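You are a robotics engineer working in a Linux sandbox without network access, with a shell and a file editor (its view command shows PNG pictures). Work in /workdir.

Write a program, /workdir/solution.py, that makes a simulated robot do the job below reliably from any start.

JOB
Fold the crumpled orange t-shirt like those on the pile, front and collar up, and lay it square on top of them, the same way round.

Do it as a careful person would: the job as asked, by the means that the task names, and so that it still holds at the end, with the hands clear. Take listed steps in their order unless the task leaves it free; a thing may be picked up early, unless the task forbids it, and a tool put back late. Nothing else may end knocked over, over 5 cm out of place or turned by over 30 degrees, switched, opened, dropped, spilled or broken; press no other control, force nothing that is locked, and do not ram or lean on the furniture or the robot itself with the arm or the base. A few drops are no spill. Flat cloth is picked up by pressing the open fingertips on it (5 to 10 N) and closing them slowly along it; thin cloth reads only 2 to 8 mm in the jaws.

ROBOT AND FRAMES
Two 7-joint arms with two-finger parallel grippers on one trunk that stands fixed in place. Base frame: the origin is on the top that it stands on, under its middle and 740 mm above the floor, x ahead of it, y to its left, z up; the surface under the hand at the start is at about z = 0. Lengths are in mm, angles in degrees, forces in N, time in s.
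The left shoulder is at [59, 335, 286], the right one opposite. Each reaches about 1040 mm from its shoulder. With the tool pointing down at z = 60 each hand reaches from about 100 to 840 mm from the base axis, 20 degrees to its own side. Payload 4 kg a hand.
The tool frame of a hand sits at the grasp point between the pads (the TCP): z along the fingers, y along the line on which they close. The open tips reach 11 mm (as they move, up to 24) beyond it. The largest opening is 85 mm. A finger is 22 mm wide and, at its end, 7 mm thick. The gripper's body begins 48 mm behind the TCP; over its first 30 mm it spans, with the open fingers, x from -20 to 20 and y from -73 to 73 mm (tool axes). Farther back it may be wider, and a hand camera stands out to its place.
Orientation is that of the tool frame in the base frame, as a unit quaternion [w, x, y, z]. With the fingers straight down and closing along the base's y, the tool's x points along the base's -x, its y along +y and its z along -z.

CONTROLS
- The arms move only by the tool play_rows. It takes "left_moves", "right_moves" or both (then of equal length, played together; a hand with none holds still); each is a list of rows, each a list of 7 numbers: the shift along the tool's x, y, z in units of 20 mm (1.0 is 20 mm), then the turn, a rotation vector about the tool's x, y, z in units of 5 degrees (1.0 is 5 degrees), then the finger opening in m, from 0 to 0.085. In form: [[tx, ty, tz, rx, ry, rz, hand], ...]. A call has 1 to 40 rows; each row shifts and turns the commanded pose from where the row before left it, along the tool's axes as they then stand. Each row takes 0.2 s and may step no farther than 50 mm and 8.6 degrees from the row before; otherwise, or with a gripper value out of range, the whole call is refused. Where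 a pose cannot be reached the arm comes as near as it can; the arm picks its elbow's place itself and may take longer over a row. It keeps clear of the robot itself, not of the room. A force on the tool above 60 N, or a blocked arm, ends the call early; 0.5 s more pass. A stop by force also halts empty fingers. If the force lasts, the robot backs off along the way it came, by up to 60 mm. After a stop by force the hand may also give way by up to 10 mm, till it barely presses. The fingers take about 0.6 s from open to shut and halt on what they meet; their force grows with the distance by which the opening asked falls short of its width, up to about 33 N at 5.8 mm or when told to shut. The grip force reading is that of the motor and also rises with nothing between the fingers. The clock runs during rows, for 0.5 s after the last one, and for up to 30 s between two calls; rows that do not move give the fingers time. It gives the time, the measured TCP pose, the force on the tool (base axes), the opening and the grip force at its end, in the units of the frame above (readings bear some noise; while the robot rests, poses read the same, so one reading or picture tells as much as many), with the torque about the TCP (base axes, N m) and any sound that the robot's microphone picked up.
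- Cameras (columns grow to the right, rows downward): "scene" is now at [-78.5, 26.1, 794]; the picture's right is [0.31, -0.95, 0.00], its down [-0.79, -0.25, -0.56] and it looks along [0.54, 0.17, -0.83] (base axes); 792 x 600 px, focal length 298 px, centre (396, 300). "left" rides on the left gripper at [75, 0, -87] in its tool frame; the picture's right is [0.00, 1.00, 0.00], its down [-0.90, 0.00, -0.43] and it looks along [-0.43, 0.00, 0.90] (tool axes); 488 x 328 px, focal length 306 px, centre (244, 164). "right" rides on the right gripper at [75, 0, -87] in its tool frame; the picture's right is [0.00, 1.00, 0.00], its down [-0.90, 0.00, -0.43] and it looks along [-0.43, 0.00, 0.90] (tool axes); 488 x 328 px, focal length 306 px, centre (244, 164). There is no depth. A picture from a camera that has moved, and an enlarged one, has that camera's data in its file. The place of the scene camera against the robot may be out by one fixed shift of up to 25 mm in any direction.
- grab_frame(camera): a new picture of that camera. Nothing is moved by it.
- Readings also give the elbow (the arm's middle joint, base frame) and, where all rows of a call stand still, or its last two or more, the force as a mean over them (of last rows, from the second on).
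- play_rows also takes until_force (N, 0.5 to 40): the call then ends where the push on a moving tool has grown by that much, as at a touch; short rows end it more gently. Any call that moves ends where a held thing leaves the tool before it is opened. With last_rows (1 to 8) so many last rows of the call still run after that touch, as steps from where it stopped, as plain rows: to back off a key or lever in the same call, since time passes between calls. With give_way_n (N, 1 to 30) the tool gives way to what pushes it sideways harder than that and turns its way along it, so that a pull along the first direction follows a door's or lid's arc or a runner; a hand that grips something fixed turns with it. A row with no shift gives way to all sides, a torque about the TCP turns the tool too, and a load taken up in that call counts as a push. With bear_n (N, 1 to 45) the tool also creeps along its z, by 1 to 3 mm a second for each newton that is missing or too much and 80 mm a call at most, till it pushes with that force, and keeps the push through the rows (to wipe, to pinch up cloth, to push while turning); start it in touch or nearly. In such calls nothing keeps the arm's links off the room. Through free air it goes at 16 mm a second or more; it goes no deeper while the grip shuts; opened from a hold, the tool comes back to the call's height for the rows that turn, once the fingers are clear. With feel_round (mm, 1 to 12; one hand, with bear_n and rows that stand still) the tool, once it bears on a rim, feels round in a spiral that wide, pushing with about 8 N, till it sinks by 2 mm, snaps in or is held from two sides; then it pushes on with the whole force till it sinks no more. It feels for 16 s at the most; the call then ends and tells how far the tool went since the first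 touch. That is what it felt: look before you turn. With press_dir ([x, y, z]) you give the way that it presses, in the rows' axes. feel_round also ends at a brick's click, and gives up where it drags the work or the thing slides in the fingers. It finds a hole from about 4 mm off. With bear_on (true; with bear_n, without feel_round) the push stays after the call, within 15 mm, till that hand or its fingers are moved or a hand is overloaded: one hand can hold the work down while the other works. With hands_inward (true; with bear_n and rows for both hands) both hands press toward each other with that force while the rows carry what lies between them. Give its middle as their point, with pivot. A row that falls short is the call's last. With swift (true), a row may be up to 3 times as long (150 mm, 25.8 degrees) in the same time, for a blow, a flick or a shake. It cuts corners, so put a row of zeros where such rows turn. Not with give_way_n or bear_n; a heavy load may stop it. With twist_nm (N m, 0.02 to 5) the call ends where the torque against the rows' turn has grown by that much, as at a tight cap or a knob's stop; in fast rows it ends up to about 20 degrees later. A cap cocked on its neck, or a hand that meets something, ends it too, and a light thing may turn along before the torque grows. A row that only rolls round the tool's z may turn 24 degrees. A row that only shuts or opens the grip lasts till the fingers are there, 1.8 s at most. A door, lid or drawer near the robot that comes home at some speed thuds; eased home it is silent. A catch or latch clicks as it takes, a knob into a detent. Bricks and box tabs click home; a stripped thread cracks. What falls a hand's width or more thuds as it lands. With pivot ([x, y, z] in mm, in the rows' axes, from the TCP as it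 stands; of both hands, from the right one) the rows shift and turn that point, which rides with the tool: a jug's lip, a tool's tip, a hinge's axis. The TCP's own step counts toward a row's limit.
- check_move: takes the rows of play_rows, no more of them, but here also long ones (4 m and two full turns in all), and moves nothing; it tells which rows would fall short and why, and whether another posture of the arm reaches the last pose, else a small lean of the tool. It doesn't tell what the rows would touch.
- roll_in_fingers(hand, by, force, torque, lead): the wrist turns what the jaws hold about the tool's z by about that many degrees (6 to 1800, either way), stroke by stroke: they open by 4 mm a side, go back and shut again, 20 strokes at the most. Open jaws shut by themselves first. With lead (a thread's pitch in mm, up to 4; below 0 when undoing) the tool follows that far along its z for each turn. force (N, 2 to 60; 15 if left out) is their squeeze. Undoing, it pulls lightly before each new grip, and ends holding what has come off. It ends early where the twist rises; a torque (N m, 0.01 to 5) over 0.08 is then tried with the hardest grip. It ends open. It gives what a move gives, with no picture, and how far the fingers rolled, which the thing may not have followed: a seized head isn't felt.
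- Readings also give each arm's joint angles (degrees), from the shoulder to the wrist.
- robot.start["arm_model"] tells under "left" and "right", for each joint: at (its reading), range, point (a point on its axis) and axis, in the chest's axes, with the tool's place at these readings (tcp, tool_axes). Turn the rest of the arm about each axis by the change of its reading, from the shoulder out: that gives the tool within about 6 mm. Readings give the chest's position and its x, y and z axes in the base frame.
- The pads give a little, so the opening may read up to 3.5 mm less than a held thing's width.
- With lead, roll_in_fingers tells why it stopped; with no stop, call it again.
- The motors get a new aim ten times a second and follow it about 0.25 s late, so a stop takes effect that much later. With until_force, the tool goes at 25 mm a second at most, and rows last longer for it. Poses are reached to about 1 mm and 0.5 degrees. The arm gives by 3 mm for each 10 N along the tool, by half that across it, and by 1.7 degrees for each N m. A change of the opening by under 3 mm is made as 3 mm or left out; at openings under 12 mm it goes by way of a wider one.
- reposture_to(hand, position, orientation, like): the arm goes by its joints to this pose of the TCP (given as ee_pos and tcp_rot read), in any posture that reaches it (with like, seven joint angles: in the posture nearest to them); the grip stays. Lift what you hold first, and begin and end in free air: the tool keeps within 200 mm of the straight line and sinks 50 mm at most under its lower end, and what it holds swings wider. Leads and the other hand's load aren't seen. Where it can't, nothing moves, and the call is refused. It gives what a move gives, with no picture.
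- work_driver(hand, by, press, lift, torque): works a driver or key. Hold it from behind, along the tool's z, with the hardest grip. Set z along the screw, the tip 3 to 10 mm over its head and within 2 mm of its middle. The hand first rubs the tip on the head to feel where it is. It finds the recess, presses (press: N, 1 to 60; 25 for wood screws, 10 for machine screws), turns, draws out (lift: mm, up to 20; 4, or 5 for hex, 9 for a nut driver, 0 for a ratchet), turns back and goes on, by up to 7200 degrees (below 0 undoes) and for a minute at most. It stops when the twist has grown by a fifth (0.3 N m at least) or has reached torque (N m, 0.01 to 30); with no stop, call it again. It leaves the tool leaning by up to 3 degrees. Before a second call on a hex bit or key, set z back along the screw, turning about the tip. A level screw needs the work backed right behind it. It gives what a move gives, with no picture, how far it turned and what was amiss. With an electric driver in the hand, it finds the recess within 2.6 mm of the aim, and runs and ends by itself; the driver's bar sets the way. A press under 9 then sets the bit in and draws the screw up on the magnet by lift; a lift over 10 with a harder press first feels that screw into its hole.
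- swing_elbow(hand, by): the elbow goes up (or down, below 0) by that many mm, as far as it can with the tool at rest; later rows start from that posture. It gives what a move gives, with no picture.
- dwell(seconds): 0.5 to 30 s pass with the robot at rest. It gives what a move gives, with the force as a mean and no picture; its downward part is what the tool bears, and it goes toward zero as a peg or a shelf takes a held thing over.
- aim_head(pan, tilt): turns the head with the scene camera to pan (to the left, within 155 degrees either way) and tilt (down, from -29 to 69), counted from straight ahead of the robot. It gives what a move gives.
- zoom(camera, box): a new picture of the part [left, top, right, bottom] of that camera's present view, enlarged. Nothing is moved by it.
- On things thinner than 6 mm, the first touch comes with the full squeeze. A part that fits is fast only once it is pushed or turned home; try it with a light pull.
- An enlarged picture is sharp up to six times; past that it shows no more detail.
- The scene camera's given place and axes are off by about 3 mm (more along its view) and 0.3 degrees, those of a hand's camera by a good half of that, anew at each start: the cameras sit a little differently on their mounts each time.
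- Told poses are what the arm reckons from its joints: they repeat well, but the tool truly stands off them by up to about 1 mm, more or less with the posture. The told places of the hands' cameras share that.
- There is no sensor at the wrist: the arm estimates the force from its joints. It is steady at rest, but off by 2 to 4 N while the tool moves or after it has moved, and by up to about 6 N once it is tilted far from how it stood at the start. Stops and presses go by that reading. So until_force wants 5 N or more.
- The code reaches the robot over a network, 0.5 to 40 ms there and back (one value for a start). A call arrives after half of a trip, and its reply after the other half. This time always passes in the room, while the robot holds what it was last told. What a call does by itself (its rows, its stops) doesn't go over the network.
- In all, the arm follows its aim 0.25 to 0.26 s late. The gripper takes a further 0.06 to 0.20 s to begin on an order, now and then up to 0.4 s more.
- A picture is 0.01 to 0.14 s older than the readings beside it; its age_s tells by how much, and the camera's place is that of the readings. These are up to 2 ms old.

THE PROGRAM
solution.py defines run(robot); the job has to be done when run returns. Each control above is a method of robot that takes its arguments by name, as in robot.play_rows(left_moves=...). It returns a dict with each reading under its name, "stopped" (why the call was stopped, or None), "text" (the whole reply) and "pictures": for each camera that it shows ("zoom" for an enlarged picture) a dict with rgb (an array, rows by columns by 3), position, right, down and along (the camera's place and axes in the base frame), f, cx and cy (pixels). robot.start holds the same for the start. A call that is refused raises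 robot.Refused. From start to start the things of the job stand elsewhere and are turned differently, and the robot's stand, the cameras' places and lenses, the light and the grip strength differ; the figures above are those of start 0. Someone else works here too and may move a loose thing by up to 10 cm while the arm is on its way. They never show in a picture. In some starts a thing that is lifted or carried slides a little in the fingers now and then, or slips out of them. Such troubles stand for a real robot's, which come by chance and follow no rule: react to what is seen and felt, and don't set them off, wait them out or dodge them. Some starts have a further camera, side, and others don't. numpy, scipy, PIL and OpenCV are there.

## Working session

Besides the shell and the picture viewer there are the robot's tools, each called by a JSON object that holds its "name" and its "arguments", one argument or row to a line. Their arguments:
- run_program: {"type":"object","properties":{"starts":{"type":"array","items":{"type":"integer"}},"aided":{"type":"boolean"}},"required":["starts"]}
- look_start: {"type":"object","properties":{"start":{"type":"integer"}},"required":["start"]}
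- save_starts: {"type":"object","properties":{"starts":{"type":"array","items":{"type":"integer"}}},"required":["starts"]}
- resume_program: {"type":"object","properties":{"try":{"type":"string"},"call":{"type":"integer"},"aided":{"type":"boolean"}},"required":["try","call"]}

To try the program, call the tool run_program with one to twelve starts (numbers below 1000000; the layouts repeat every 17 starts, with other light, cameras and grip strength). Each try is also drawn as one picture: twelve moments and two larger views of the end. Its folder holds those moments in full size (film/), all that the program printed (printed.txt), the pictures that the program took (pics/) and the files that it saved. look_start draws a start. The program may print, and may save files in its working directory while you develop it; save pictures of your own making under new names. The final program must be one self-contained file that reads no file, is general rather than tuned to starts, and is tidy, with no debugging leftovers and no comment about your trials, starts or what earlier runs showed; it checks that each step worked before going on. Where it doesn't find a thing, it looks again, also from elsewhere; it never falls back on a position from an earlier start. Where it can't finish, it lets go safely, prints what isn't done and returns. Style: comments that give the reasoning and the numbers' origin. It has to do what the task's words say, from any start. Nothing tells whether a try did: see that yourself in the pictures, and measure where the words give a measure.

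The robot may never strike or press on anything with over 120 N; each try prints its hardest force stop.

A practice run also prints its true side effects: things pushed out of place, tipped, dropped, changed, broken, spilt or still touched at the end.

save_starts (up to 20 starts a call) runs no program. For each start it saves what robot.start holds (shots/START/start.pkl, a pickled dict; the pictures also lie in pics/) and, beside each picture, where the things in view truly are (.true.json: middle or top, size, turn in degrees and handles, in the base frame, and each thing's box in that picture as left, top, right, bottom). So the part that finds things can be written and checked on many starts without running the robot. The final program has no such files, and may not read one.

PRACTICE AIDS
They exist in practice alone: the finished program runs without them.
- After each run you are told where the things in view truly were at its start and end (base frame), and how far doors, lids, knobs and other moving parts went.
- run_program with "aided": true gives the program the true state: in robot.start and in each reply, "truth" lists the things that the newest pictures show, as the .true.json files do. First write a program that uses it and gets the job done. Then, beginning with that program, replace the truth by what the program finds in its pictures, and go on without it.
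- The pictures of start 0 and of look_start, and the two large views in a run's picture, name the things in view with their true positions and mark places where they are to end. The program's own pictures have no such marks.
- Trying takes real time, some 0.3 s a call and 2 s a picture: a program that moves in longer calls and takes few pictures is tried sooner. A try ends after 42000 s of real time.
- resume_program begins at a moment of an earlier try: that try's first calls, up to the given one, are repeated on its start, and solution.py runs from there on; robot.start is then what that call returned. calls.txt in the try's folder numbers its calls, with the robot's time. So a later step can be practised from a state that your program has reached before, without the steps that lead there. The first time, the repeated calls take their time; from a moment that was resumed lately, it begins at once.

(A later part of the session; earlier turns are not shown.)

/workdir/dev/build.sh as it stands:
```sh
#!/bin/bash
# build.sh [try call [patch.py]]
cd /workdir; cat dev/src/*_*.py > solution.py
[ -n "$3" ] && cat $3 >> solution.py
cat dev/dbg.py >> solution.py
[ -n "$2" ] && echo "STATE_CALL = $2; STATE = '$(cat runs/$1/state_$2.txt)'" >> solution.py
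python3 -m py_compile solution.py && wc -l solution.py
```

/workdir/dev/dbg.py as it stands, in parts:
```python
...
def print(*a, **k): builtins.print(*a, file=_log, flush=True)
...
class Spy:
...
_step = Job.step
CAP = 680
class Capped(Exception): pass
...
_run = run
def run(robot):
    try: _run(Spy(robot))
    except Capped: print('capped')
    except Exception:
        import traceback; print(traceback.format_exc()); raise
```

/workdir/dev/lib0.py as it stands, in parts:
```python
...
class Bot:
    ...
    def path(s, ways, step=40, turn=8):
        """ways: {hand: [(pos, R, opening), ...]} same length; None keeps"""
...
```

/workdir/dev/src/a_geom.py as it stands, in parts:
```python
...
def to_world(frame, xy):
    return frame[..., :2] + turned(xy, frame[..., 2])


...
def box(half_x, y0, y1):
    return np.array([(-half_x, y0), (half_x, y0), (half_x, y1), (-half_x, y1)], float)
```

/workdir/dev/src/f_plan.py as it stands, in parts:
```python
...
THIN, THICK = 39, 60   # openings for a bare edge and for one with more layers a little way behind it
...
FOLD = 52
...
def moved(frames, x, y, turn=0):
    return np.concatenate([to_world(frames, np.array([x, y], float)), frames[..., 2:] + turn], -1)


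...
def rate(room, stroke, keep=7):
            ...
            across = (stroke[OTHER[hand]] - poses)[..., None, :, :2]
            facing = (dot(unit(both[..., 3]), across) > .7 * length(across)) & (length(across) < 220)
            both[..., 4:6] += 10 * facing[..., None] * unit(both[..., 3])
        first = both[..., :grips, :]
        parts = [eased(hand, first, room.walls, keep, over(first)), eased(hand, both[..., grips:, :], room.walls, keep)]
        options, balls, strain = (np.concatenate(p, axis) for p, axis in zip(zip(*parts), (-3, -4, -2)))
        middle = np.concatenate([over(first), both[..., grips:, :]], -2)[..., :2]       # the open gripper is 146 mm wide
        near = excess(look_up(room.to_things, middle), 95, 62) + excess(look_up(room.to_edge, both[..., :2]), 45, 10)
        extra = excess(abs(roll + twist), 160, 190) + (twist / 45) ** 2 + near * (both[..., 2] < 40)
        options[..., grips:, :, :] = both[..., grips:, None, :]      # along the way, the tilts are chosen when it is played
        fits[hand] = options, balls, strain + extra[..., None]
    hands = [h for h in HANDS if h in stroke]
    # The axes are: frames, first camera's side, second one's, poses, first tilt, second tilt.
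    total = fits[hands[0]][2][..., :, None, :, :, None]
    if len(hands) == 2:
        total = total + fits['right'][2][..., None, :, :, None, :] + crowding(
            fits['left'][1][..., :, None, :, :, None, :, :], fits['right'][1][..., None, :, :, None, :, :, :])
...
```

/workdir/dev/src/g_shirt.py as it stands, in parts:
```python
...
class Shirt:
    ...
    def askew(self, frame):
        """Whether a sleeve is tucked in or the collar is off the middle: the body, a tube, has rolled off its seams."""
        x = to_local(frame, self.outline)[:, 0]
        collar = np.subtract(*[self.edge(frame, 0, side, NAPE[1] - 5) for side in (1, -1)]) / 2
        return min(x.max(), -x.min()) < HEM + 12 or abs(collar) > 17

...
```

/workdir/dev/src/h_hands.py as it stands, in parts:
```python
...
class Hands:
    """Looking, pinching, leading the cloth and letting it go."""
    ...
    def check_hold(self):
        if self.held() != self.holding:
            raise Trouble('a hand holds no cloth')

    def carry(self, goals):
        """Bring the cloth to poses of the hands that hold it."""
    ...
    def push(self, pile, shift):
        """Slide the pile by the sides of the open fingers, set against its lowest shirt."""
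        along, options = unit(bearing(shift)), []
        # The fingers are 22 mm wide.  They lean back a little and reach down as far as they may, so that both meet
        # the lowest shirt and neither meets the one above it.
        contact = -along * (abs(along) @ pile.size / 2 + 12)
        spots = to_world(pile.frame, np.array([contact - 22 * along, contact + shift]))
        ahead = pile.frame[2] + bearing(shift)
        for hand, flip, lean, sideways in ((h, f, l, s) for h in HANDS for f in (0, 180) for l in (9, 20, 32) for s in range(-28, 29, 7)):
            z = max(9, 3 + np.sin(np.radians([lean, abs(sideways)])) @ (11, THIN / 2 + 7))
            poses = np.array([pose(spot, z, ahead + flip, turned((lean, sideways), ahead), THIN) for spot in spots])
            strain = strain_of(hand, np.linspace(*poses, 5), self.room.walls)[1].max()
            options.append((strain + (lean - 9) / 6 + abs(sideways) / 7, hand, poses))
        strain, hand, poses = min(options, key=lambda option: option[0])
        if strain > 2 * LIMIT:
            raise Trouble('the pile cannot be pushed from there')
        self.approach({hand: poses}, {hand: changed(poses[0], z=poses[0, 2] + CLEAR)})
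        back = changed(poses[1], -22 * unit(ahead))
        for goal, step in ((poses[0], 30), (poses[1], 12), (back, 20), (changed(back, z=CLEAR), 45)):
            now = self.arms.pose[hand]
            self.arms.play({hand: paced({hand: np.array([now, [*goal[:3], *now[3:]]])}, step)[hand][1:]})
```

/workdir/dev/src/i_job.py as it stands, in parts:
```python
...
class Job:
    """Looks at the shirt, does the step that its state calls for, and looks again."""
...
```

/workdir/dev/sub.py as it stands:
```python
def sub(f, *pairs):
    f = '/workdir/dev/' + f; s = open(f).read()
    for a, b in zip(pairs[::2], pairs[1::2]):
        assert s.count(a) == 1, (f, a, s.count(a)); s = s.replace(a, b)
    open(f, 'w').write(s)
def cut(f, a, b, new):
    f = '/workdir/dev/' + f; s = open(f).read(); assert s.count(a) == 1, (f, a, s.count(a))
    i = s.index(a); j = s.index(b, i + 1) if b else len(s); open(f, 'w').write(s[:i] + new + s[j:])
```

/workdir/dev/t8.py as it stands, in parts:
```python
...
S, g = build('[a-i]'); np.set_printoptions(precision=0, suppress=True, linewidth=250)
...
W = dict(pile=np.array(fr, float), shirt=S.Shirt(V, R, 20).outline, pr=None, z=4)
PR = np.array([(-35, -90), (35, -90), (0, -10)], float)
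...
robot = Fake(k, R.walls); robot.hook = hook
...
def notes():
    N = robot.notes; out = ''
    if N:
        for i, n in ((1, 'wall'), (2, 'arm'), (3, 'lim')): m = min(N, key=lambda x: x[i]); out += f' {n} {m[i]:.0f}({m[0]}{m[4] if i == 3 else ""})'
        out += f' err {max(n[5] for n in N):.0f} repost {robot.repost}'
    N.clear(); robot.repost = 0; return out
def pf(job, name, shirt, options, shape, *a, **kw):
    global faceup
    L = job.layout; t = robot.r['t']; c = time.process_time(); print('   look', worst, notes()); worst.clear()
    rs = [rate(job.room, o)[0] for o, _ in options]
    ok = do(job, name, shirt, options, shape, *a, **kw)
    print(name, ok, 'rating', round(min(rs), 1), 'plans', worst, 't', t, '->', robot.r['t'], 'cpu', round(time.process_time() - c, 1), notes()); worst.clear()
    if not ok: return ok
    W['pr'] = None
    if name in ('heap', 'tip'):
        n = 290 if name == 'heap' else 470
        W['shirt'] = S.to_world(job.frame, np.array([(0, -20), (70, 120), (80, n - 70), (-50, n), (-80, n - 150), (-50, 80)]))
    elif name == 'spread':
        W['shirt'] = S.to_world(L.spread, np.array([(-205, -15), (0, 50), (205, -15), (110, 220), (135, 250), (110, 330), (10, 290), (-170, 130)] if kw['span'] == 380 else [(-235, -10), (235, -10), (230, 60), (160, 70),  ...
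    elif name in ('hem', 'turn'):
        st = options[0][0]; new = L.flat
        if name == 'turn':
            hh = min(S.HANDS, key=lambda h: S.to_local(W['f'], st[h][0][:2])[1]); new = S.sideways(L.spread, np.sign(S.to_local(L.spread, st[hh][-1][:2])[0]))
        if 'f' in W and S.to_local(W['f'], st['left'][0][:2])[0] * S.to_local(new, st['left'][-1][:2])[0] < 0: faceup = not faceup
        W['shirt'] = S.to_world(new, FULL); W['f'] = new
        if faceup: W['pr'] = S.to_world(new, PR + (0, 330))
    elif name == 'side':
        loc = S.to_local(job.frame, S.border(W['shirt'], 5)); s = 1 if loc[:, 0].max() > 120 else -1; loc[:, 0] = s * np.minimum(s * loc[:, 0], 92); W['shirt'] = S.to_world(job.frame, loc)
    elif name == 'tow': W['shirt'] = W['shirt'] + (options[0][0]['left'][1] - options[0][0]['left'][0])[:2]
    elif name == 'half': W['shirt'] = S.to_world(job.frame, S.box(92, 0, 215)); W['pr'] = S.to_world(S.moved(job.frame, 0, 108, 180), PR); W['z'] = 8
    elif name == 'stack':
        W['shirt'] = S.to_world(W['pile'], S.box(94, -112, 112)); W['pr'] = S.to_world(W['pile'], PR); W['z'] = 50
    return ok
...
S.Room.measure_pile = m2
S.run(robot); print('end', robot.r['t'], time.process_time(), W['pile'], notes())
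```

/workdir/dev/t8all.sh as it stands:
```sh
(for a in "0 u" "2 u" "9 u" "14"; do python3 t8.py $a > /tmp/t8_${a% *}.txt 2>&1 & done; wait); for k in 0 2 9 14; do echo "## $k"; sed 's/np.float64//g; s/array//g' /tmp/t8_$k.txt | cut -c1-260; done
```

View /workdir/dev/m.png

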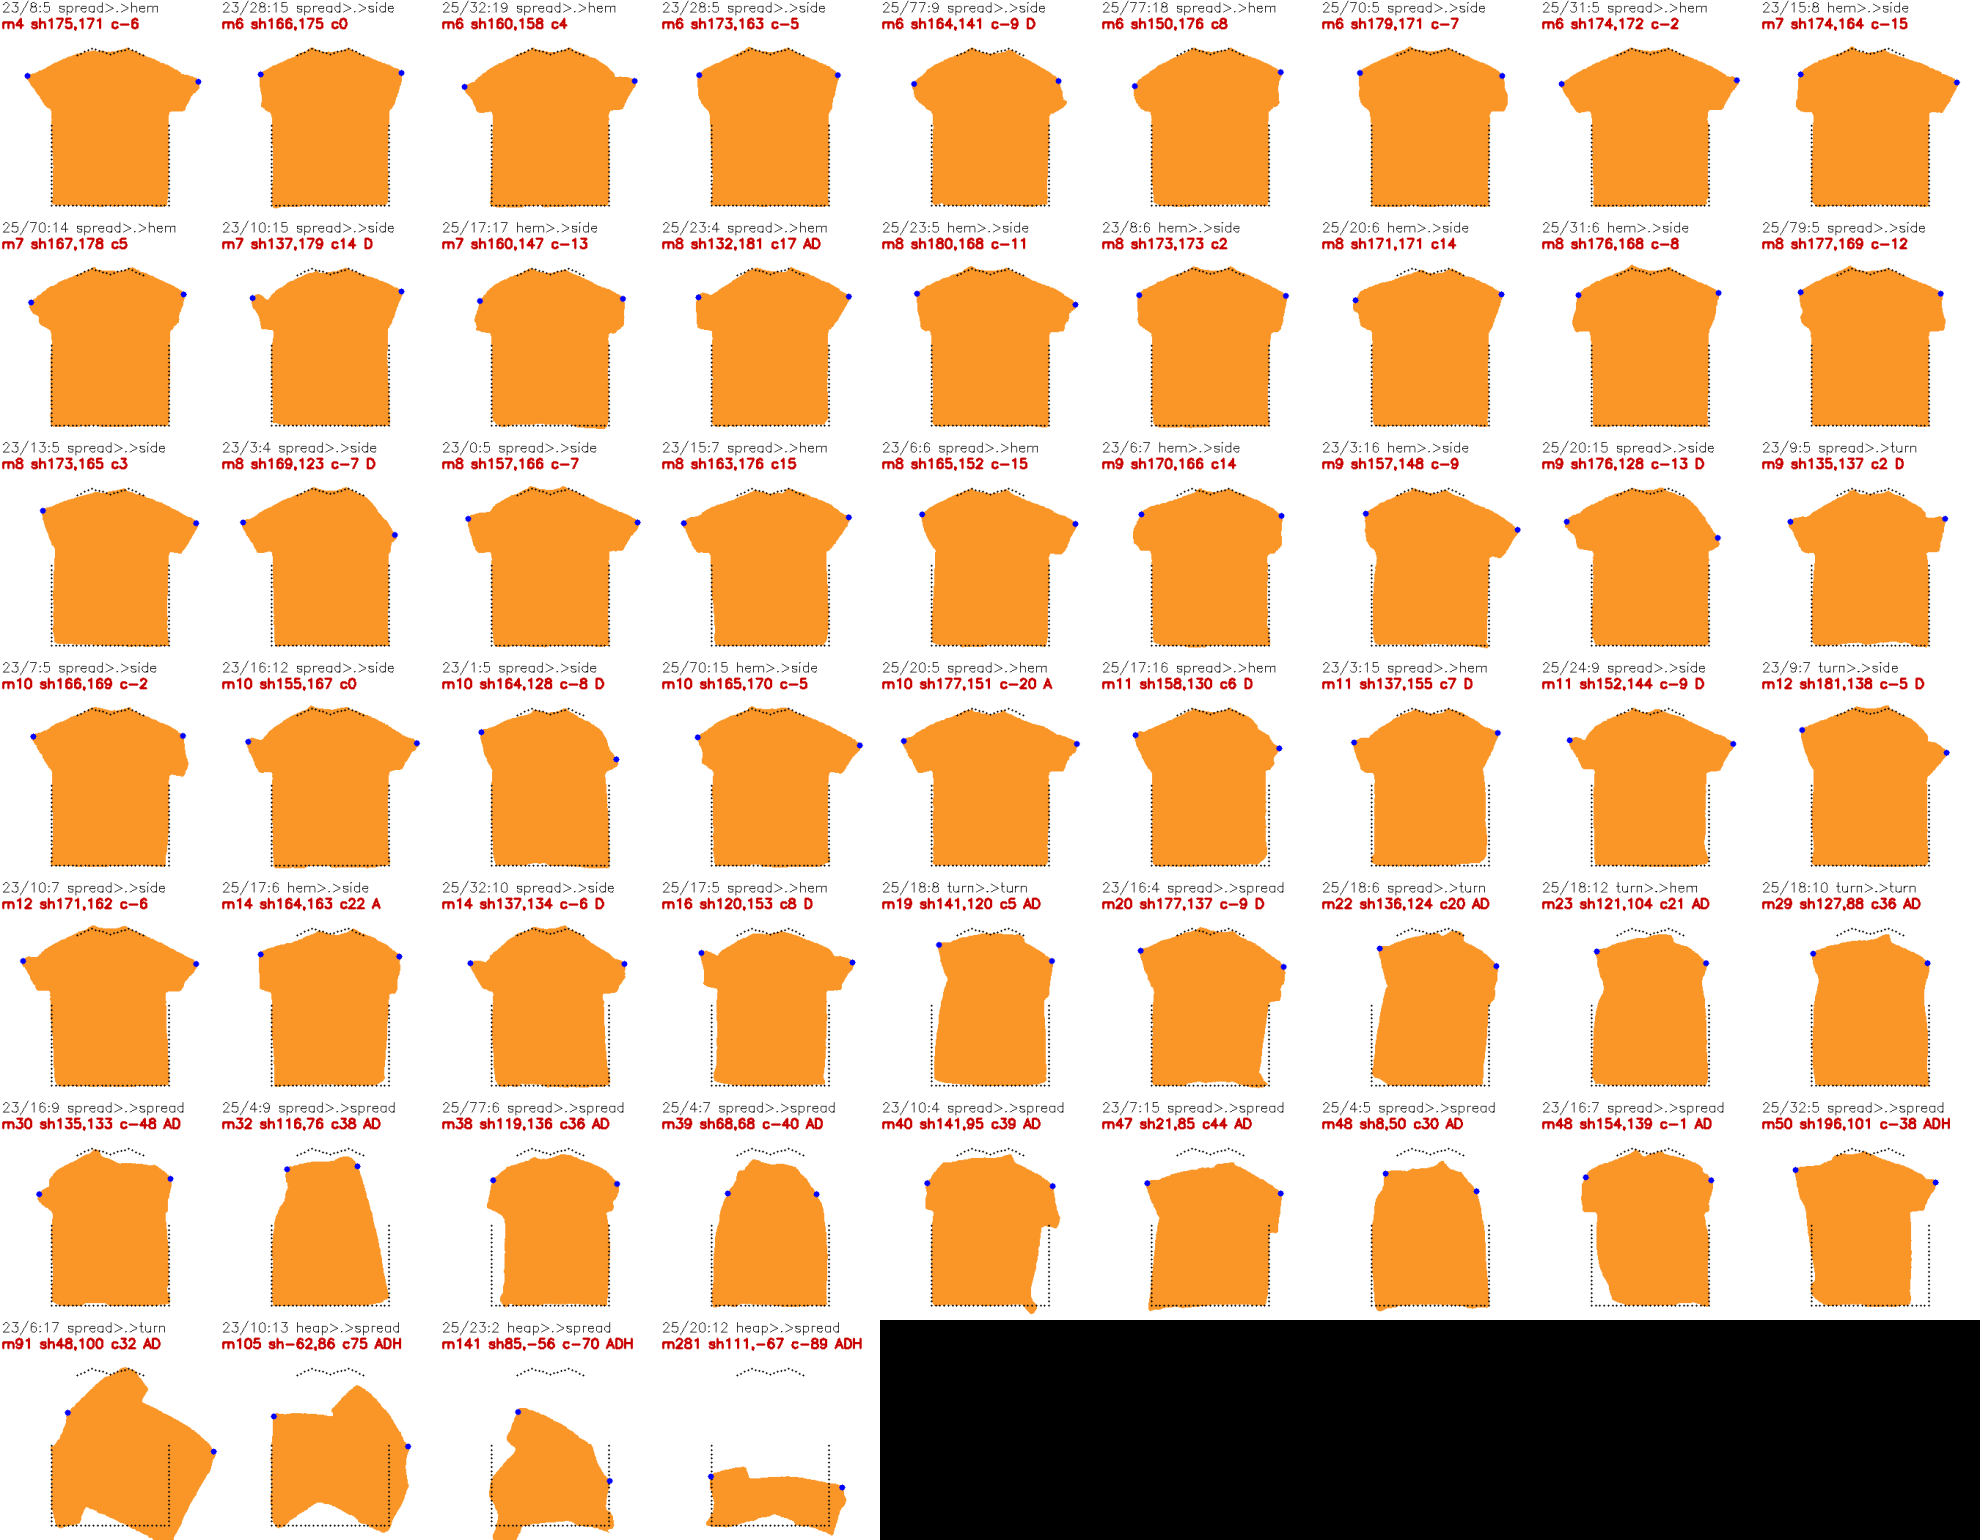

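```bash
cd /workdir/runs; for k in 79 70 77; do echo "## $k"; grep -n "push\|find_pile\|thing \|thing{" 025_start$k/log.txt | grep -v "== step" | cut -c1-300 | head -24; done; cd ../dev; python3 - <<'EOF'
import sys; sys.path.insert(0, '/workdir/dev')
from sub import *
sub('src/g_shirt.py', "abs(collar) > 17", "abs(collar) > 21")
sub('t8.py', "S.box(92, 0, 215)); W['pr'] = S.to_world(S.moved(job.frame, 0, 108, 180), PR)", "S.box(92, -50, 168)); W['pr'] = S.to_world(S.moved(job.frame, 0, 59, 180), PR)")
EOF
./t8all.sh
```

```text
## 79
21:   thing {'name': 'folded small t-shirt', 'centre': [129.0, -555.0, 31.0], 'size': [189.0, 229.0, 21.0], 'yaw': -89.0, 'tilt': 0, 'foot_top_z': [21.0, 42.0]}
30:   thing {'name': 'folded small t-shirt', 'centre': [128.0, -563.0, 10.0], 'size': [189.0, 229.0, 21.0], 'yaw': -91.0, 'tilt': 0, 'foot_top_z': [-2.0, 22.0]}
31:   find_pile {'frame': array([ 126., -557.,  -90.]), 'size': array([188., 226.]), 'top': np.float64(39.98714850305287), 'body': array([184., 214.])}
58:   thing {'name': 'shallow wash basket', 'centre': [458.0, 340.0, 28.0], 'size': [240.0, 260.0, 55.0], 'yaw': -82.0, 'tilt': 0, 'foot_top_z': [0.0, 55.0]}
188:   find_pile {'frame': array([ 127., -555.,  -88.]), 'size': array([191., 228.]), 'top': np.float64(39.98714850305287), 'body': array([187., 216.])}
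191:#138 [1641s t=301.6 cpu0.0] push4  [172,-84,261] F[0,-1,2] o84.9 g0 q[83,19,11,92,-3,69,94] | [-24,-566,33] F[0,-1,1] o39.6 g0 q[-112,35,0,127,-4,34,119]
192:#139 [1644s t=304.5 cpu0.0] push12  [172,-84,261] F[0,-1,2] o84.9 g0 q[83,19,11,92,-3,69,94] | [118,-561,32] F[-2,-2,0] o39.6 g0 q[-92,34,-6,133,-13,28,102]
193:#140 [1645s t=305.4 cpu0.0] push2  [172,-84,261] F[0,-1,2] o84.9 g0 q[83,19,11,92,-3,69,94] | [96,-562,33] F[-1,-1,0] o39.6 g0 q[-96,34,-5,133,-11,28,104]
194:#141 [1646s t=306.3 cpu0.0] push2  [172,-84,261] F[0,-1,2] o84.9 g0 q[83,19,11,92,-3,69,94] | [96,-562,117] F[0,-1,0] o39.6 g0 q[-95,20,-4,129,-9,46,101]
197:   thing {'name': 'folded small t-shirt', 'centre': [244.0, -529.0, 31.0], 'size': [189.0, 229.0, 21.0], 'yaw': -78.0, 'tilt': 0, 'foot_top_z': [21.0, 42.0]}
198:   thing {'name': 'folded small t-shirt', 'centre': [247.0, -531.0, 10.0], 'size': [189.0, 229.0, 21.0], 'yaw': -81.0, 'tilt': 0, 'foot_top_z': [-2.0, 22.0]}
199:   find_pile {'frame': array([ 242., -535.,  -78.]), 'size': array([193., 225.]), 'top': np.float64(39.98714850305287), 'body': array([189., 213.])}
237:#171 [1977s t=349.7 cpu0.0] push4  [171,-85,262] F[2,-1,0] o85.1 g0 q[91,19,22,92,-8,70,8] | [389,-504,31] F[0,-2,0] o39.1 g0 q[-23,39,0,113,9,36,-152]
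238:#172 [2012s t=352.6 cpu0.0] push12  [171,-85,262] F[1,-1,0] o85.1 g0 q[91,19,22,92,-8,70,8] | [253,-533,31] F[1,-2,0] o39.1 g0 q[-36,32,4,132,14,21,-142]
239:#173 [2017s t=353.5 cpu0.0] push2  [171,-85,262] F[1,-1,0] o85.1 g0 q[91,19,22,92,-8,70,8] | [275,-529,32] F[0,0,0] o39.1 g0 q[-33,33,4,130,12,24,-143]
240:#174 [2018s t=354.4 cpu0.0] push2  [171,-85,262] F[2,-1,0] o85.1 g0 q[91,19,22,92,-8,70,8] | [274,-528,118] F[0,-3,0] o39.1 g0 q[-36,20,0,126,10,41,-140]
243:   thing {'name': 'folded small t-shirt', 'centre': [129.0, -558.0, 31.0], 'size': [189.0, 229.0, 21.0], 'yaw': -76.0, 'tilt': 0, 'foot_top_z': [21.0, 42.0]}
244:   thing {'name': 'folded small t-shirt', 'centre': [135.0, -559.0, 10.0], 'size': [189.0, 229.0, 21.0], 'yaw': -78.0, 'tilt': 0, 'foot_top_z': [-2.0, 22.0]}
## 70
21:   thing {'name': 'folded small t-shirt', 'centre': [129.0, -555.0, 31.0], 'size': [189.0, 229.0, 21.0], 'yaw': -89.0, 'tilt': 0, 'foot_top_z': [21.0, 42.0]}
30:   thing {'name': 'folded small t-shirt', 'centre': [128.0, -563.0, 10.0], 'size': [189.0, 229.0, 21.0], 'yaw': -91.0, 'tilt': 0, 'foot_top_z': [-2.0, 22.0]}
31:   find_pile {'frame': array([ 128., -552.,  -89.]), 'size': array([188., 224.]), 'top': np.float64(41.18920252142736), 'body': array([184., 212.])}
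54:   thing {'name': 'shallow wash basket', 'centre': [458.0, 340.0, 28.0], 'size': [240.0, 260.0, 55.0], 'yaw': -82.0, 'tilt': 0, 'foot_top_z': [0.0, 55.0]}
186:   find_pile {'frame': array([ 133., -559.,  -88.]), 'size': array([190., 225.]), 'top': np.float64(41.18920252142736), 'body': array([186., 213.])}
189:#136 [1729s t=302.1 cpu0.0] push4  [276,-42,261] F[0,-2,0] o85.3 g0 q[60,19,1,92,0,68,90] | [-16,-570,32] F[-2,0,1] o39.1 g0 q[-111,36,0,127,-5,34,118]
190:#137 [1732s t=304.5 cpu0.0] push9  [276,-42,261] F[0,-2,0] o85.3 g0 q[60,19,1,92,0,68,90] | [86,-566,33] F[-2,1,1] o39.1 g0 q[-97,34,-4,132,-10,29,105]
191:#138 [1733s t=305.4 cpu0.0] push2  [276,-42,261] F[0,-2,0] o85.3 g0 q[60,19,1,92,0,68,90] | [63,-567,33] F[-1,2,1] o39.1 g0 q[-101,34,-4,131,-9,30,108]
192:#139 [1734s t=306.5 cpu0.0] push2  [276,-42,261] F[0,-2,0] o85.3 g0 q[60,19,1,92,0,68,90] | [63,-567,117] F[-2,1,0] o39.1 g0 q[-100,21,-3,127,-8,48,106]
195:   thing {'name': 'folded small t-shirt', 'centre': [212.0, -534.0, 31.0], 'size': [189.0, 229.0, 21.0], 'yaw': -80.0, 'tilt': 0, 'foot_top_z': [21.0, 42.0]}
196:   thing {'name': 'folded small t-shirt', 'centre': [214.0, -535.0, 10.0], 'size': [189.0, 229.0, 21.0], 'yaw': -82.0, 'tilt': 0, 'foot_top_z': [-2.0, 22.0]}
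197:   find_pile {'frame': array([ 211., -534.,  -80.]), 'size': array([193., 224.]), 'top': np.float64(41.18920252142736), 'body': array([189., 212.])}
246:   thing {'name': 'shallow wash basket', 'centre': [459.0, 345.0, 28.0], 'size': [240.0, 260.0, 55.0], 'yaw': -83.0, 'tilt': 0, 'foot_top_z': [0.0, 55.0]}
397:   find_pile {'frame': array([ 214., -537.,  -79.]), 'size': array([190., 225.]), 'top': np.float64(41.18920252142736), 'body': array([186., 213.])}
434:#308 [4464s t=664.0 cpu0.0] push4  [172,-86,261] F[2,-2,-1] o85.3 g0 q[82,19,10,92,-4,69,4] | [362,-509,31] F[0,-1,0] o39.1 g0 q[-19,37,10,118,0,33,-142]
435:#309 [4477s t=666.3 cpu0.0] push9  [172,-87,261] F[2,-2,-1] o85.3 g0 q[82,19,10,92,-4,69,4] | [260,-527,32] F[1,0,0] o39.1 g0 q[-28,33,12,132,2,21,-132]
436:#310 [4482s t=667.2 cpu0.0] push2  [172,-87,261] F[2,-2,-1] o85.3 g0 q[82,19,10,92,-4,69,4] | [282,-525,32] F[0,0,-1] o39.1 g0 q[-27,34,10,129,3,24,-136]
437:#311 [4482s t=668.2 cpu0.0] push2  [172,-87,261] F[2,-1,-1] o85.3 g0 q[82,19,10,92,-4,69,4] | [281,-524,118] F[0,0,-2] o39.1 g0 q[-24,20,13,125,4,41,-135]
440:   thing {'name': 'folded small t-shirt', 'centre': [136.0, -554.0, 31.0], 'size': [189.0, 229.0, 21.0], 'yaw': -77.0, 'tilt': 0, 'foot_top_z': [21.0, 42.0]}
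441:   thing {'name': 'folded small t-shirt', 'centre': [142.0, -555.0, 10.0], 'size': [189.0, 229.0, 21.0], 'yaw': -79.0, 'tilt': 0, 'foot_top_z': [-2.0, 22.0]}
## 77
29:   thing {'name': 'folded small t-shirt', 'centre': [79.0, -505.0, 31.0], 'size': [189.0, 229.0, 21.0], 'yaw': -89.0, 'tilt': 0, 'foot_top_z': [21.0, 42.0]}
30:   thing {'name': 'folded small t-shirt', 'centre': [78.0, -513.0, 10.0], 'size': [189.0, 229.0, 21.0], 'yaw': -91.0, 'tilt': 0, 'foot_top_z': [-2.0, 22.0]}
31:   find_pile {'frame': array([  76., -504.,  -90.]), 'size': array([190., 226.]), 'top': np.float64(39.97861317883707), 'body': array([186., 214.])}
81:   thing {'name': 'shallow wash basket', 'centre': [408.0, 390.0, 28.0], 'size': [240.0, 260.0, 55.0], 'yaw': -82.0, 'tilt': 0, 'foot_top_z': [0.0, 55.0]}
277:   find_pile {'frame': array([  76., -504.,  -90.]), 'size': array([190., 226.]), 'top': np.float64(39.97861317883707), 'body': array([186., 214.])}
280:#205 [2800s t=457.4 cpu0.0] push4  [172,-86,261] F[1,0,0] o85.2 g0 q[73,19,-3,92,1,69,89] | [-74,-513,35] F[-1,-1,1] o38.4 g0 q[-123,37,-2,126,7,40,115]
281:#206 [2805s t=461.7 cpu0.0] push19  [172,-86,261] F[1,0,0] o85.2 g0 q[73,19,-3,92,1,69,89] | [147,-513,36] F[-2,0,-1] o38.4 g0 q[-92,36,-13,135,-8,30,88]
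282:#207 [2806s t=462.7 cpu0.0] push2  [172,-86,261] F[1,0,0] o85.2 g0 q[73,19,-3,92,1,69,89] | [125,-512,35] F[0,-1,1] o38.4 g0 q[-96,36,-12,135,-7,30,91]
283:#208 [2806s t=463.6 cpu0.0] push2  [172,-86,261] F[1,0,-1] o85.2 g0 q[73,19,-3,92,1,69,89] | [126,-512,116] F[0,-1,-1] o38.4 g0 q[-97,21,-14,132,-8,48,90]
286:   thing {'name': 'folded small t-shirt', 'centre': [274.0, -472.0, 31.0], 'size': [189.0, 229.0, 21.0], 'yaw': -73.0, 'tilt': 0, 'foot_top_z': [21.0, 42.0]}
287:   thing {'name': 'folded small t-shirt', 'centre': [270.0, -475.0, 10.0], 'size': [189.0, 229.0, 21.0], 'yaw': -75.0, 'tilt': 0, 'foot_top_z': [-2.0, 22.0]}
288:   find_pile {'frame': array([ 274., -470.,  -72.]), 'size': array([187., 226.]), 'top': np.float64(39.97861317883707), 'body': array([183., 214.])}
318:   find_pile {'frame': array([ 281., -469.,  -78.]), 'size': array([217., 237.]), 'top': np.float64(39.97861317883707), 'body': array([213., 225.])}
## 0
{'frame': ([656., 484.,  46.]), 'size': ([199., 235.]), 'top': (35.0), 'body': ([195., 223.])} {'shift': ([0., 0.]), 'side': 1, 'flat': ([259.,  26., 330.]), 'drags': {'left': ([336., 565., 194.]), 'right': ([189.,  19., 306.])}, 'spread': ([175., 306., 250.])
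   look [0.2, 1.5, 0.0, 0.0, 0.0]  wall 100(sweep) arm 167(look_at) lim 15(approachr6) err 0 repost 6
heap True rating 0.4 plans [0.0, 0.4, 0.2] t 49.7 -> 68.6 cpu 0.6  wall 178(approach) arm 176(approach) lim 14(carryl6) err 0 repost 0
   look [0.0]  wall 170(look_at) arm 114(look_at) lim 21(look_atl6) err 0 repost 1
tip True rating 0.4 plans [0.0, 0.6, 0.2] t 74.7 -> 95.5 cpu 0.4  wall 170(release) arm 121(approach) lim 13(carryl6) err 0 repost 1
   look [0.0]  wall 156(look_at) arm 138(look_at) lim 33(look_atl6) err 0 repost 0
spread True rating 0.5 plans [0.0, 0.0, 0.4] t 97.6 -> 113.5 cpu 0.9  wall 120(release) arm 153(approach) lim 9(releasel4) err 0 repost 0
   look [0.0]  wall 76(look_at) arm 148(look_at) lim 18(look_atl4) err 0 repost 1
spread True rating 1.0 plans [0.0, 0.1, 0.4] t 119.0 -> 140.0 cpu 1.0  wall 80(approach) arm 181(approach) lim 6(pinchl4) err 0 repost 1
   look [0.0]  wall 69(look_at) arm 155(look_at) lim 19(look_atl4) err 0 repost 0
hem False rating 113.5 plans [] t 142.5 -> 142.5 cpu 0.0 
   look [] 
hem True rating 2.1 plans [0.0, 0.7, 0.6] t 142.5 -> 163.0 cpu 0.6  wall 104(approach) arm 77(lead) lim 9(leadl4) err 0 repost 1
   look [0.8]  wall 196(look_at) arm 104(look_at) lim 17(look_atl6) err 0 repost 2
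hem True rating 2.2 plans [0.7, 0.8, 0.7] t 172.9 -> 206.1 cpu 1.0  wall 188(carry) arm 60(pinch) lim 8(leadl4) err 0 repost 3
   look [1.0]  wall 196(look_at) arm 103(look_at) lim 16(look_atl6) err 0 repost 3
side True rating 0.0 plans [0.0, 0.0] t 219.0 -> 238.5 cpu 0.6  wall 192(approach) arm 142(approach) lim 20(approachl6) err 0 repost 2
   look [0.0]  wall 175(look_at) arm 172(look_at) lim 23(look_atl6) err 0 repost 0
side True rating 1.0 plans [0.0, 0.5] t 240.8 -> 256.7 cpu 0.5  wall 174(pinch) arm 136(approach) lim 7(pinchl4) err 0 repost 1
   look [0.0]  wall 197(look_at) arm 136(look_at) lim 17(look_atl6) err 0 repost 0
tow True rating 1.6 plans [21.3, 0.1, 0.6] t 259.0 -> 280.1 cpu 0.7  wall 189(approach) arm 46(lead) lim 14(approachl6) err 0 repost 2
   look [5.2, 0.2]  wall 194(look_at) arm 42(look_at) lim 17(look_atr6) err 0 repost 1
half True rating 5.6 plans [2.0, 0.6] t 286.4 -> 309.7 cpu 0.7  wall 193(approach) arm 38(approach) lim 0(releasel7) err 0 repost 2
   look [0.3, 0.0]  wall 211(look_at) arm 49(look_at) lim 9(look_atr4) err 0 repost 1
stack True rating 4.6 plans [38.2, 1.4, 0.1, 0.2, 1.0] t 317.9 -> 340.0 cpu 1.0  wall 194(approach) arm 74(pinch) lim 11(pinchl4) err 0 repost 0
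end 350.6 42.827417252 [655. 484.  46.]  wall 194(look_at) arm 125(look_at) lim 34(look_atl6) err 0 repost 2
## 2
{'frame': ([ 131., -553.,  -89.]), 'size': ([200., 236.]), 'top': (33.90317590935367), 'body': ([196., 224.])} {'shift': ([  0., 160.]), 'side': -1, 'flat': ([399., 110., 170.]), 'drags': {'left': ([406.,  89., 184.]), 'right': ([ 476., -394.,   10.])}, 'sprea
   look [0.3, 1.1, 0.0, 0.2, 0.2]  wall 102(sweep) arm 182(look_at) lim 7(feelr4) err 0 repost 4
heap True rating 0.5 plans [0.0, 0.8, 0.0] t 40.2 -> 63.3 cpu 0.6  wall 138(release) arm 166(approach) lim 10(pinchr4) err 0 repost 1
   look [0.1]  wall 139(look_at) arm 242(look_at) lim 33(look_atl6) err 0 repost 1
tip True rating 0.1 plans [0.1, 0.0, 0.0] t 69.6 -> 85.7 cpu 0.5  wall 131(release) arm 253(approach) lim 15(carryr6) err 0 repost 0
   look [0.1]  wall 132(look_at) arm 242(look_at) lim 34(look_atl6) err 0 repost 0
spread True rating 2.5 plans [0.0, 0.5, 1.7] t 89.0 -> 104.3 cpu 0.8  wall 73(carry) arm 241(release) lim 4(releaser4) err 0 repost 0
   look [1.7]  wall 178(look_at) arm 144(look_at) lim 12(look_atr4) err 0 repost 1
spread True rating 3.0 plans [0.1, 1.7, 1.5] t 110.2 -> 128.4 cpu 1.0  wall 59(stretch) arm 104(approach) lim 2(releaser4) err 0 repost 0
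   look [2.4]  wall 173(look_at) arm 145(look_at) lim 11(look_atr4) err 0 repost 1
hem True rating 1.4 plans [0.6, 0.6, 0.2] t 134.5 -> 154.5 cpu 0.8  wall 76(pinch) arm 55(carry) lim 11(releasel4) err 0 repost 0
   look [0.0]  wall 100(look_at) arm 60(look_at) lim 18(look_atl6) err 0 repost 0
hem True rating 2.0 plans [4.7, 0.7, 1.8, 0.7] t 157.2 -> 181.8 cpu 0.9  wall 70(release) arm 49(carry) lim 10(releasel4) err 0 repost 1
   look [0.0]  wall 52(look_at) arm 132(look_at) lim 14(look_atr6) err 0 repost 1
side True rating 3.5 plans [0.3, 2.3] t 187.7 -> 198.5 cpu 0.5  wall 90(approach) arm 94(approach) lim 5(pinchr4) err 0 repost 0
   look [0.0]  wall 176(look_at) arm 221(look_at) lim 25(look_atr4) err 0 repost 2
side True rating 0.1 plans [0.0, 0.2] t 206.6 -> 223.7 cpu 0.6  wall 56(pinch) arm 208(approach) lim 14(releaser4) err 0 repost 1
   look [0.0]  wall 83(look_at) arm 100(look_at) lim 21(look_atr6) err 0 repost 0
half True rating 1.0 plans [2.1, 0.0] t 226.0 -> 238.2 cpu 0.6  wall 92(approach) arm 41(approach) lim 16(releasel4) err 0 repost 0
push [  0. 160.] [2.4, 0.2, 0.1] 260.5  wall 49(look_at) arm 50(look_at) lim 12(pushr4) err 0 repost 2
   look [0.0]  wall 108(look_at) arm 215(look_at) lim 21(look_atr4) err 0 repost 0
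stack True rating 1.4 plans [0.4, 0.4, 0.0, 2.4] t 262.4 -> 290.6 cpu 0.9  wall 64(lead) arm 35(release) lim 20(releaser4) err 0 repost 2
push [   0. -166.] [0.0, 0.0, 0.0] 312.5  wall 118(approach) arm 72(look_at) lim 17(pushr4) err 0 repost 3
end 314.6 51.821596056 [ 123. -555.  -89.]  wall 241(look_at) arm 156(look_at) lim 17(look_atr6) err 0 repost 0
## 9
{'frame': ([  80., -502.,  -89.]), 'size': ([202., 238.]), 'top': (31.62854065925677), 'body': ([198., 226.])} {'shift': ([  0., 200.]), 'side': -1, 'flat': ([371., 124., 170.]), 'drags': {'left': ([406.,  96., 184.]), 'right': ([ 441., -429.,   10.])}, 'sprea
   look [0.3, 1.4, 0.5, 0.0, 2.7]  wall 69(look_at) arm 84(look_at) lim 9(look_atr7) err 0 repost 5
heap True rating 0.6 plans [0.4, 1.0, 0.7] t 46.7 -> 71.3 cpu 0.6  wall 85(approach) arm 128(approach) lim 13(carryr6) err 0 repost 1
   look [0.1]  wall 121(look_at) arm 269(look_at) lim 27(look_atl6) err 0 repost 2
tip True rating 0.2 plans [0.1, 1.0, 0.1] t 80.2 -> 98.9 cpu 0.5  wall 121(approach) arm 259(carry) lim 11(carryr6) err 0 repost 1
   look [0.1]  wall 121(look_at) arm 252(look_at) lim 24(look_atl6) err 0 repost 1
spread True rating 6.2 plans [0.0, 9.4, 9.3, 9.4, 133.9, -1.2] t 104.8 -> 125.9 cpu 1.2  wall 59(lead) arm 69(carry) lim 6(carryl6) err 0 repost 1
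   look [0.4]  wall 84(look_at) arm 78(look_at) lim 19(look_atr6) err 0 repost 2
spread True rating 11.3 plans [7.2, 7.2, 7.2, 7.2, 7.2, 7.2, 7.3, 8.3, 64.4, 10.1, 10.1, 10.1, 108.6, -2.6] t 134.6 -> 153.0 cpu 1.4  wall 45(carry) arm 46(approach) lim 7(stretchl6) err 0 repost 0
   look [-25.9]  wall 62(look_at) arm 144(look_at) lim 19(look_atr6) err 0 repost 0
hem True rating 3.6 plans [0.1, 6.6, 3.5, 3.1] t 155.9 -> 176.8 cpu 0.9  wall 46(release) arm 60(carry) lim 8(pinchl4) err 0 repost 1
   look [0.0]  wall 59(look_at) arm 100(look_at) lim 19(look_atl4) err 0 repost 0
hem True rating 3.6 plans [3.0, 3.2, 3.1] t 179.5 -> 202.7 cpu 0.8  wall 46(release) arm 55(approach) lim 11(releasel4) err 0 repost 0
   look [0.0]  wall 59(look_at) arm 90(look_at) lim 18(look_atl4) err 0 repost 0
side True rating 4.0 plans [0.2, 3.2] t 205.4 -> 216.4 cpu 0.6  wall 123(approach) arm 87(lead) lim 5(pinchl4) err 0 repost 0
   look [0.0]  wall 65(look_at) arm 168(look_at) lim 18(look_atr6) err 0 repost 0
side True rating 0.8 plans [1.3, 0.0] t 218.7 -> 234.8 cpu 0.6  wall 38(approach) arm 156(approach) lim 18(releaser4) err 0 repost 1
   look [0.0]  wall 92(look_at) arm 141(look_at) lim 23(look_atr6) err 0 repost 0
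half True rating 1.1 plans [7.3, 7.3, 7.3, 7.3, 7.3, 45.6, 7.3, 7.3, 7.3, 0.0] t 237.1 -> 252.9 cpu 1.0  wall 74(release) arm 18(approach) lim 16(releasel4) err 0 repost 1
push [  0. 200.] [0.0, 0.5, 0.1] 273.5  wall 82(look_at) arm 47(look_at) lim 10(pushr4) err 0 repost 1
   look [0.0]  wall 152(look_at) arm 166(look_at) lim 17(look_atr4) err 0 repost 0
stack True rating 2.1 plans [3.6, 0.2, 0.0, 0.4] t 275.8 -> 302.3 cpu 0.8  wall 44(lead) arm 48(release) lim 17(leadl4) err 0 repost 2
push [  -0. -205.] [0.0, 0.0, 0.0] 322.0  wall 77(push) arm 76(look_at) lim 10(pushr4) err 0 repost 2
end 329.1 50.824789547 [  74. -505.  -89.]  wall 62(look_at) arm 106(look_at) lim 13(look_atr6) err 0 repost 0
## 14
{'frame': ([619., 448.,  46.]), 'size': ([198., 235.]), 'top': (35.0), 'body': ([194., 223.])} {'shift': ([0., 0.]), 'side': 1, 'flat': ([224.,  -9., 324.]), 'drags': {'left': ([266., 530., 204.]), 'right': ([154., -16., 306.])}, 'spread': ([175., 299., 240.])
   look [0.1, 1.5, 0.0, 0.0, 0.0]  wall 100(sweep) arm 176(look_at) lim 15(approachr6) err 0 repost 6
heap True rating 0.4 plans [0.0, 0.3, 0.2] t 49.5 -> 68.2 cpu 0.6  wall 152(release) arm 146(approach) lim 13(carryl6) err 0 repost 0
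   look [0.0]  wall 164(look_at) arm 105(look_at) lim 25(look_atl4) err 0 repost 0
tip True rating 0.4 plans [0.0, 0.7, 0.2] t 71.3 -> 86.4 cpu 0.4  wall 152(release) arm 117(approach) lim 13(carryl6) err 0 repost 0
   look [0.0]  wall 168(look_at) arm 108(look_at) lim 26(look_atl4) err 0 repost 0
spread True rating 0.6 plans [0.0, 0.0, 0.4] t 88.5 -> 104.8 cpu 1.0  wall 153(pinch) arm 131(approach) lim 11(releasel4) err 0 repost 0
   look [0.0]  wall 129(look_at) arm 124(look_at) lim 19(look_atl4) err 0 repost 1
spread True rating 0.8 plans [0.0, 0.1, 0.2] t 110.3 -> 128.3 cpu 1.0  wall 134(approach) arm 127(release) lim 8(pinchl4) err 0 repost 0
   look [0.2]  wall 120(look_at) arm 120(look_at) lim 21(look_atl4) err 0 repost 1
hem False rating 109.8 plans [] t 133.8 -> 133.8 cpu 0.0 
   look [] 
hem True rating 1.8 plans [0.0, 1.1, 0.7] t 133.8 -> 154.3 cpu 0.7  wall 126(approach) arm 75(lead) lim 8(leadl4) err 0 repost 1
   look [0.3]  wall 196(look_at) arm 94(look_at) lim 18(look_atl6) err 0 repost 1
side True rating 0.0 plans [0.0, 0.0] t 160.8 -> 174.1 cpu 0.5  wall 208(approach) arm 155(approach) lim 20(approachl6) err 0 repost 0
   look [0.0]  wall 174(look_at) arm 227(look_at) lim 26(look_atl6) err 0 repost 0
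side True rating 1.1 plans [0.0, 0.8] t 176.6 -> 189.5 cpu 0.5  wall 174(approach) arm 157(approach) lim 6(pinchl4) err 0 repost 0
   look [0.0]  wall 194(look_at) arm 162(look_at) lim 19(look_atl6) err 0 repost 1
tow True rating 3.6 plans [42.6, 1.3, 1.4] t 195.0 -> 208.8 cpu 0.5  wall 191(approach) arm 74(pinch) lim 11(pinchl4) err 0 repost 1
   look [39.7, 0.3]  wall 193(look_at) arm 46(look_at) lim 17(look_atl6) err 0 repost 0
half True rating 5.0 plans [0.5, 0.8] t 211.9 -> 228.1 cpu 0.5  wall 199(lead) arm 38(approach) lim 1(releaser4) err 0 repost 1
   look [47.9, 0.3, 0.0]  wall 213(look_at) arm 38(look_at) lim 13(look_atr4) err 0 repost 3
stack True rating 4.6 plans [58.9, 1.5, 0.2, 0.2, 2.4] t 242.5 -> 268.0 cpu 0.9  wall 188(lead) arm 70(carry) lim 9(pinchl4) err 0 repost 1
end 276.9 36.522486819 [619. 448.  46.]  wall 185(look_at) arm 116(look_at) lim 14(look_atl6) err 0 repost 2
```

```bash
cd /workdir/dev; python3 - <<'EOF'
import sys; sys.path.insert(0, '/workdir/dev')
from sub import *
sub('src/f_plan.py', "160, 190) + (twist / 45) ** 2", "160, 185) + (twist / 30) ** 2")
sub('src/h_hands.py', "(11, THIN / 2 + 7))", "(11, THICK / 2 + 7))", "ahead), THIN) for spot", "ahead), THICK) for spot")
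sub('dbg.py', "    try: _run(Spy(robot))", "    global FOLD\n    FOLD = (42, 56)[int(robot.start['pictures']['left']['rgb'].sum()) % 2]; print('FOLD', FOLD)\n    try: _run(Spy(robot))", "CAP = 680", "CAP = 600")
EOF
(python3 t8.py 0 u > /tmp/t8_0.txt 2>&1 & python3 t8.py 14 > /tmp/t8_14.txt 2>&1; wait); tail -n 8 /tmp/t8_0.txt /tmp/t8_14.txt | cut -c1-220
cat > t17.py <<'EOF'
"""recovery with one hand, on the kinematic robot"""
import sys; src = open('t8.py').read().replace("S.run(robot);", """
slip = sys.argv[-1]; carry = S.Hands.carry; n = [0]
def c2(self, goals):
    carry(self, goals); n[0] += len(goals) == 2
    if len(goals) == 2 and n[0] in (2, 5): robot.r[slip + '_opening'] = 0; self.check_hold()
S.Hands.carry = c2; rec = S.Job.recover
def r2(job):
    rec(job); print('recovered', job.done, worst, notes()); W['shirt'] = S.to_world(job.frame, np.array([(0, -20), (70, 120), (80, 300), (-50, 370), (-80, 220), (-50, 80)]))
S.Job.recover = r2
S.run(robot);""")
exec(src)
EOF
(N=10 python3 t17.py 0 left > /tmp/a.txt 2>&1 & N=10 python3 t17.py 9 right > /tmp/b.txt 2>&1; wait); grep -h -i "recov\|trying\|Error\|while" /tmp/a.txt /tmp/b.txt | cut -c1-250
```

```text
==> /tmp/t8_0.txt <==
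side True rating 0.9 plans [0.0, 0.3] t 230.8 -> 246.7 cpu 0.5  wall 177(approach) arm 124(approach) lim 10(pinchl4) err 0 repost 1
   look [0.0]  wall 197(look_at) arm 126(look_at) lim 18(look_atl6) err 0 repost 0
tow True rating 3.7 plans [19.3, 0.2, 1.3] t 249.0 -> 267.3 cpu 0.5  wall 188(approach) arm 24(release) lim 14(approachl6) err 0 repost 1
   look [-2.2]  wall 196(look_at) arm 32(look_at) lim 11(look_atr4) err 0 repost 1
half True rating 5.7 plans [2.6, 2.7] t 275.3 -> 288.5 cpu 0.4  wall 195(approach) arm 69(pinch) lim 7(leadl4) err 0 repost 0
   look [15.9, 1.0, 0.0]  wall 195(look_at) arm 73(look_at) lim 14(look_atr4) err 0 repost 3
stack True rating 5.4 plans [32.9, 1.5, 0.4, 0.3, 2.2] t 302.5 -> 324.0 cpu 0.9  wall 193(lead) arm 74(pinch) lim 9(pinchl4) err 0 repost 0
end 331.6 40.587946027 [655. 484.  46.]  wall 194(look_at) arm 125(look_at) lim 34(look_atl6) err 0 repost 1

==> /tmp/t8_14.txt <==
side True rating 1.1 plans [0.1, 0.6] t 185.6 -> 201.5 cpu 0.4  wall 189(approach) arm 116(approach) lim 7(pinchl4) err 0 repost 1
   look [0.0]  wall 194(look_at) arm 92(look_at) lim 18(look_atl6) err 0 repost 1
tow True rating 4.3 plans [36.8, 1.5, 2.4] t 206.8 -> 220.8 cpu 0.4  wall 189(approach) arm 73(pinch) lim 9(pinchl4) err 0 repost 1
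   look [32.1, 1.1]  wall 194(look_at) arm 43(look_at) lim 17(look_atr6) err 0 repost 0
half True rating 5.7 plans [4.6, 2.8, 2.5] t 223.7 -> 235.9 cpu 0.6  wall 199(lead) arm 68(pinch) lim 3(releaser4) err 0 repost 0
   look [58.0, 2.8, 0.0]  wall 200(look_at) arm 35(look_at) lim 10(look_atr4) err 0 repost 3
stack True rating 5.3 plans [35.9, 1.6, 0.2, 0.2, 2.3] t 250.9 -> 275.0 cpu 0.8  wall 187(lead) arm 70(carry) lim 8(pinchl4) err 0 repost 1
end 283.9 35.1535826 [619. 448.  46.]  wall 185(look_at) arm 116(look_at) lim 14(look_atl6) err 0 repost 2
Trying again: a hand holds no cloth
recovered ['heap'] [0.0, 0.1, 0.0, 0.1, 0.0, 0.0]  wall 80(approach) arm 181(approach) lim 6(pinchl4) err 0 repost 1
Trying again: a hand holds no cloth
recovered ['heap'] [0.0, 0.7, 0.2, 0.0, 0.1, 0.0]  wall 104(approach) arm 188(carry) lim 13(carryl6) err 0 repost 2
Trying again: a hand holds no cloth
recovered ['heap', 'tip', 'spread', 'drop'] [7.2, 7.2, 7.2, 7.2, 7.2, 7.2, 7.3, 8.3, 64.4, 10.1, 10.1, 10.1, 108.6, 99.6, -1.4, 0.1]  wall 45(carry) arm 46(approach) lim 8(carryl6) err 0 repost 0
Trying again: a hand holds no cloth
recovered ['heap'] [0.3, 2.9, 1.8, 0.0, 0.0, 0.0]  wall 47(lead_alone) arm 38(carry) lim 5(lead_aloner6) err 0 repost 0
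```

```bash
cd /workdir/dev; cp -r src src_026; ./build.sh
```

```text
1821 solution.py
```

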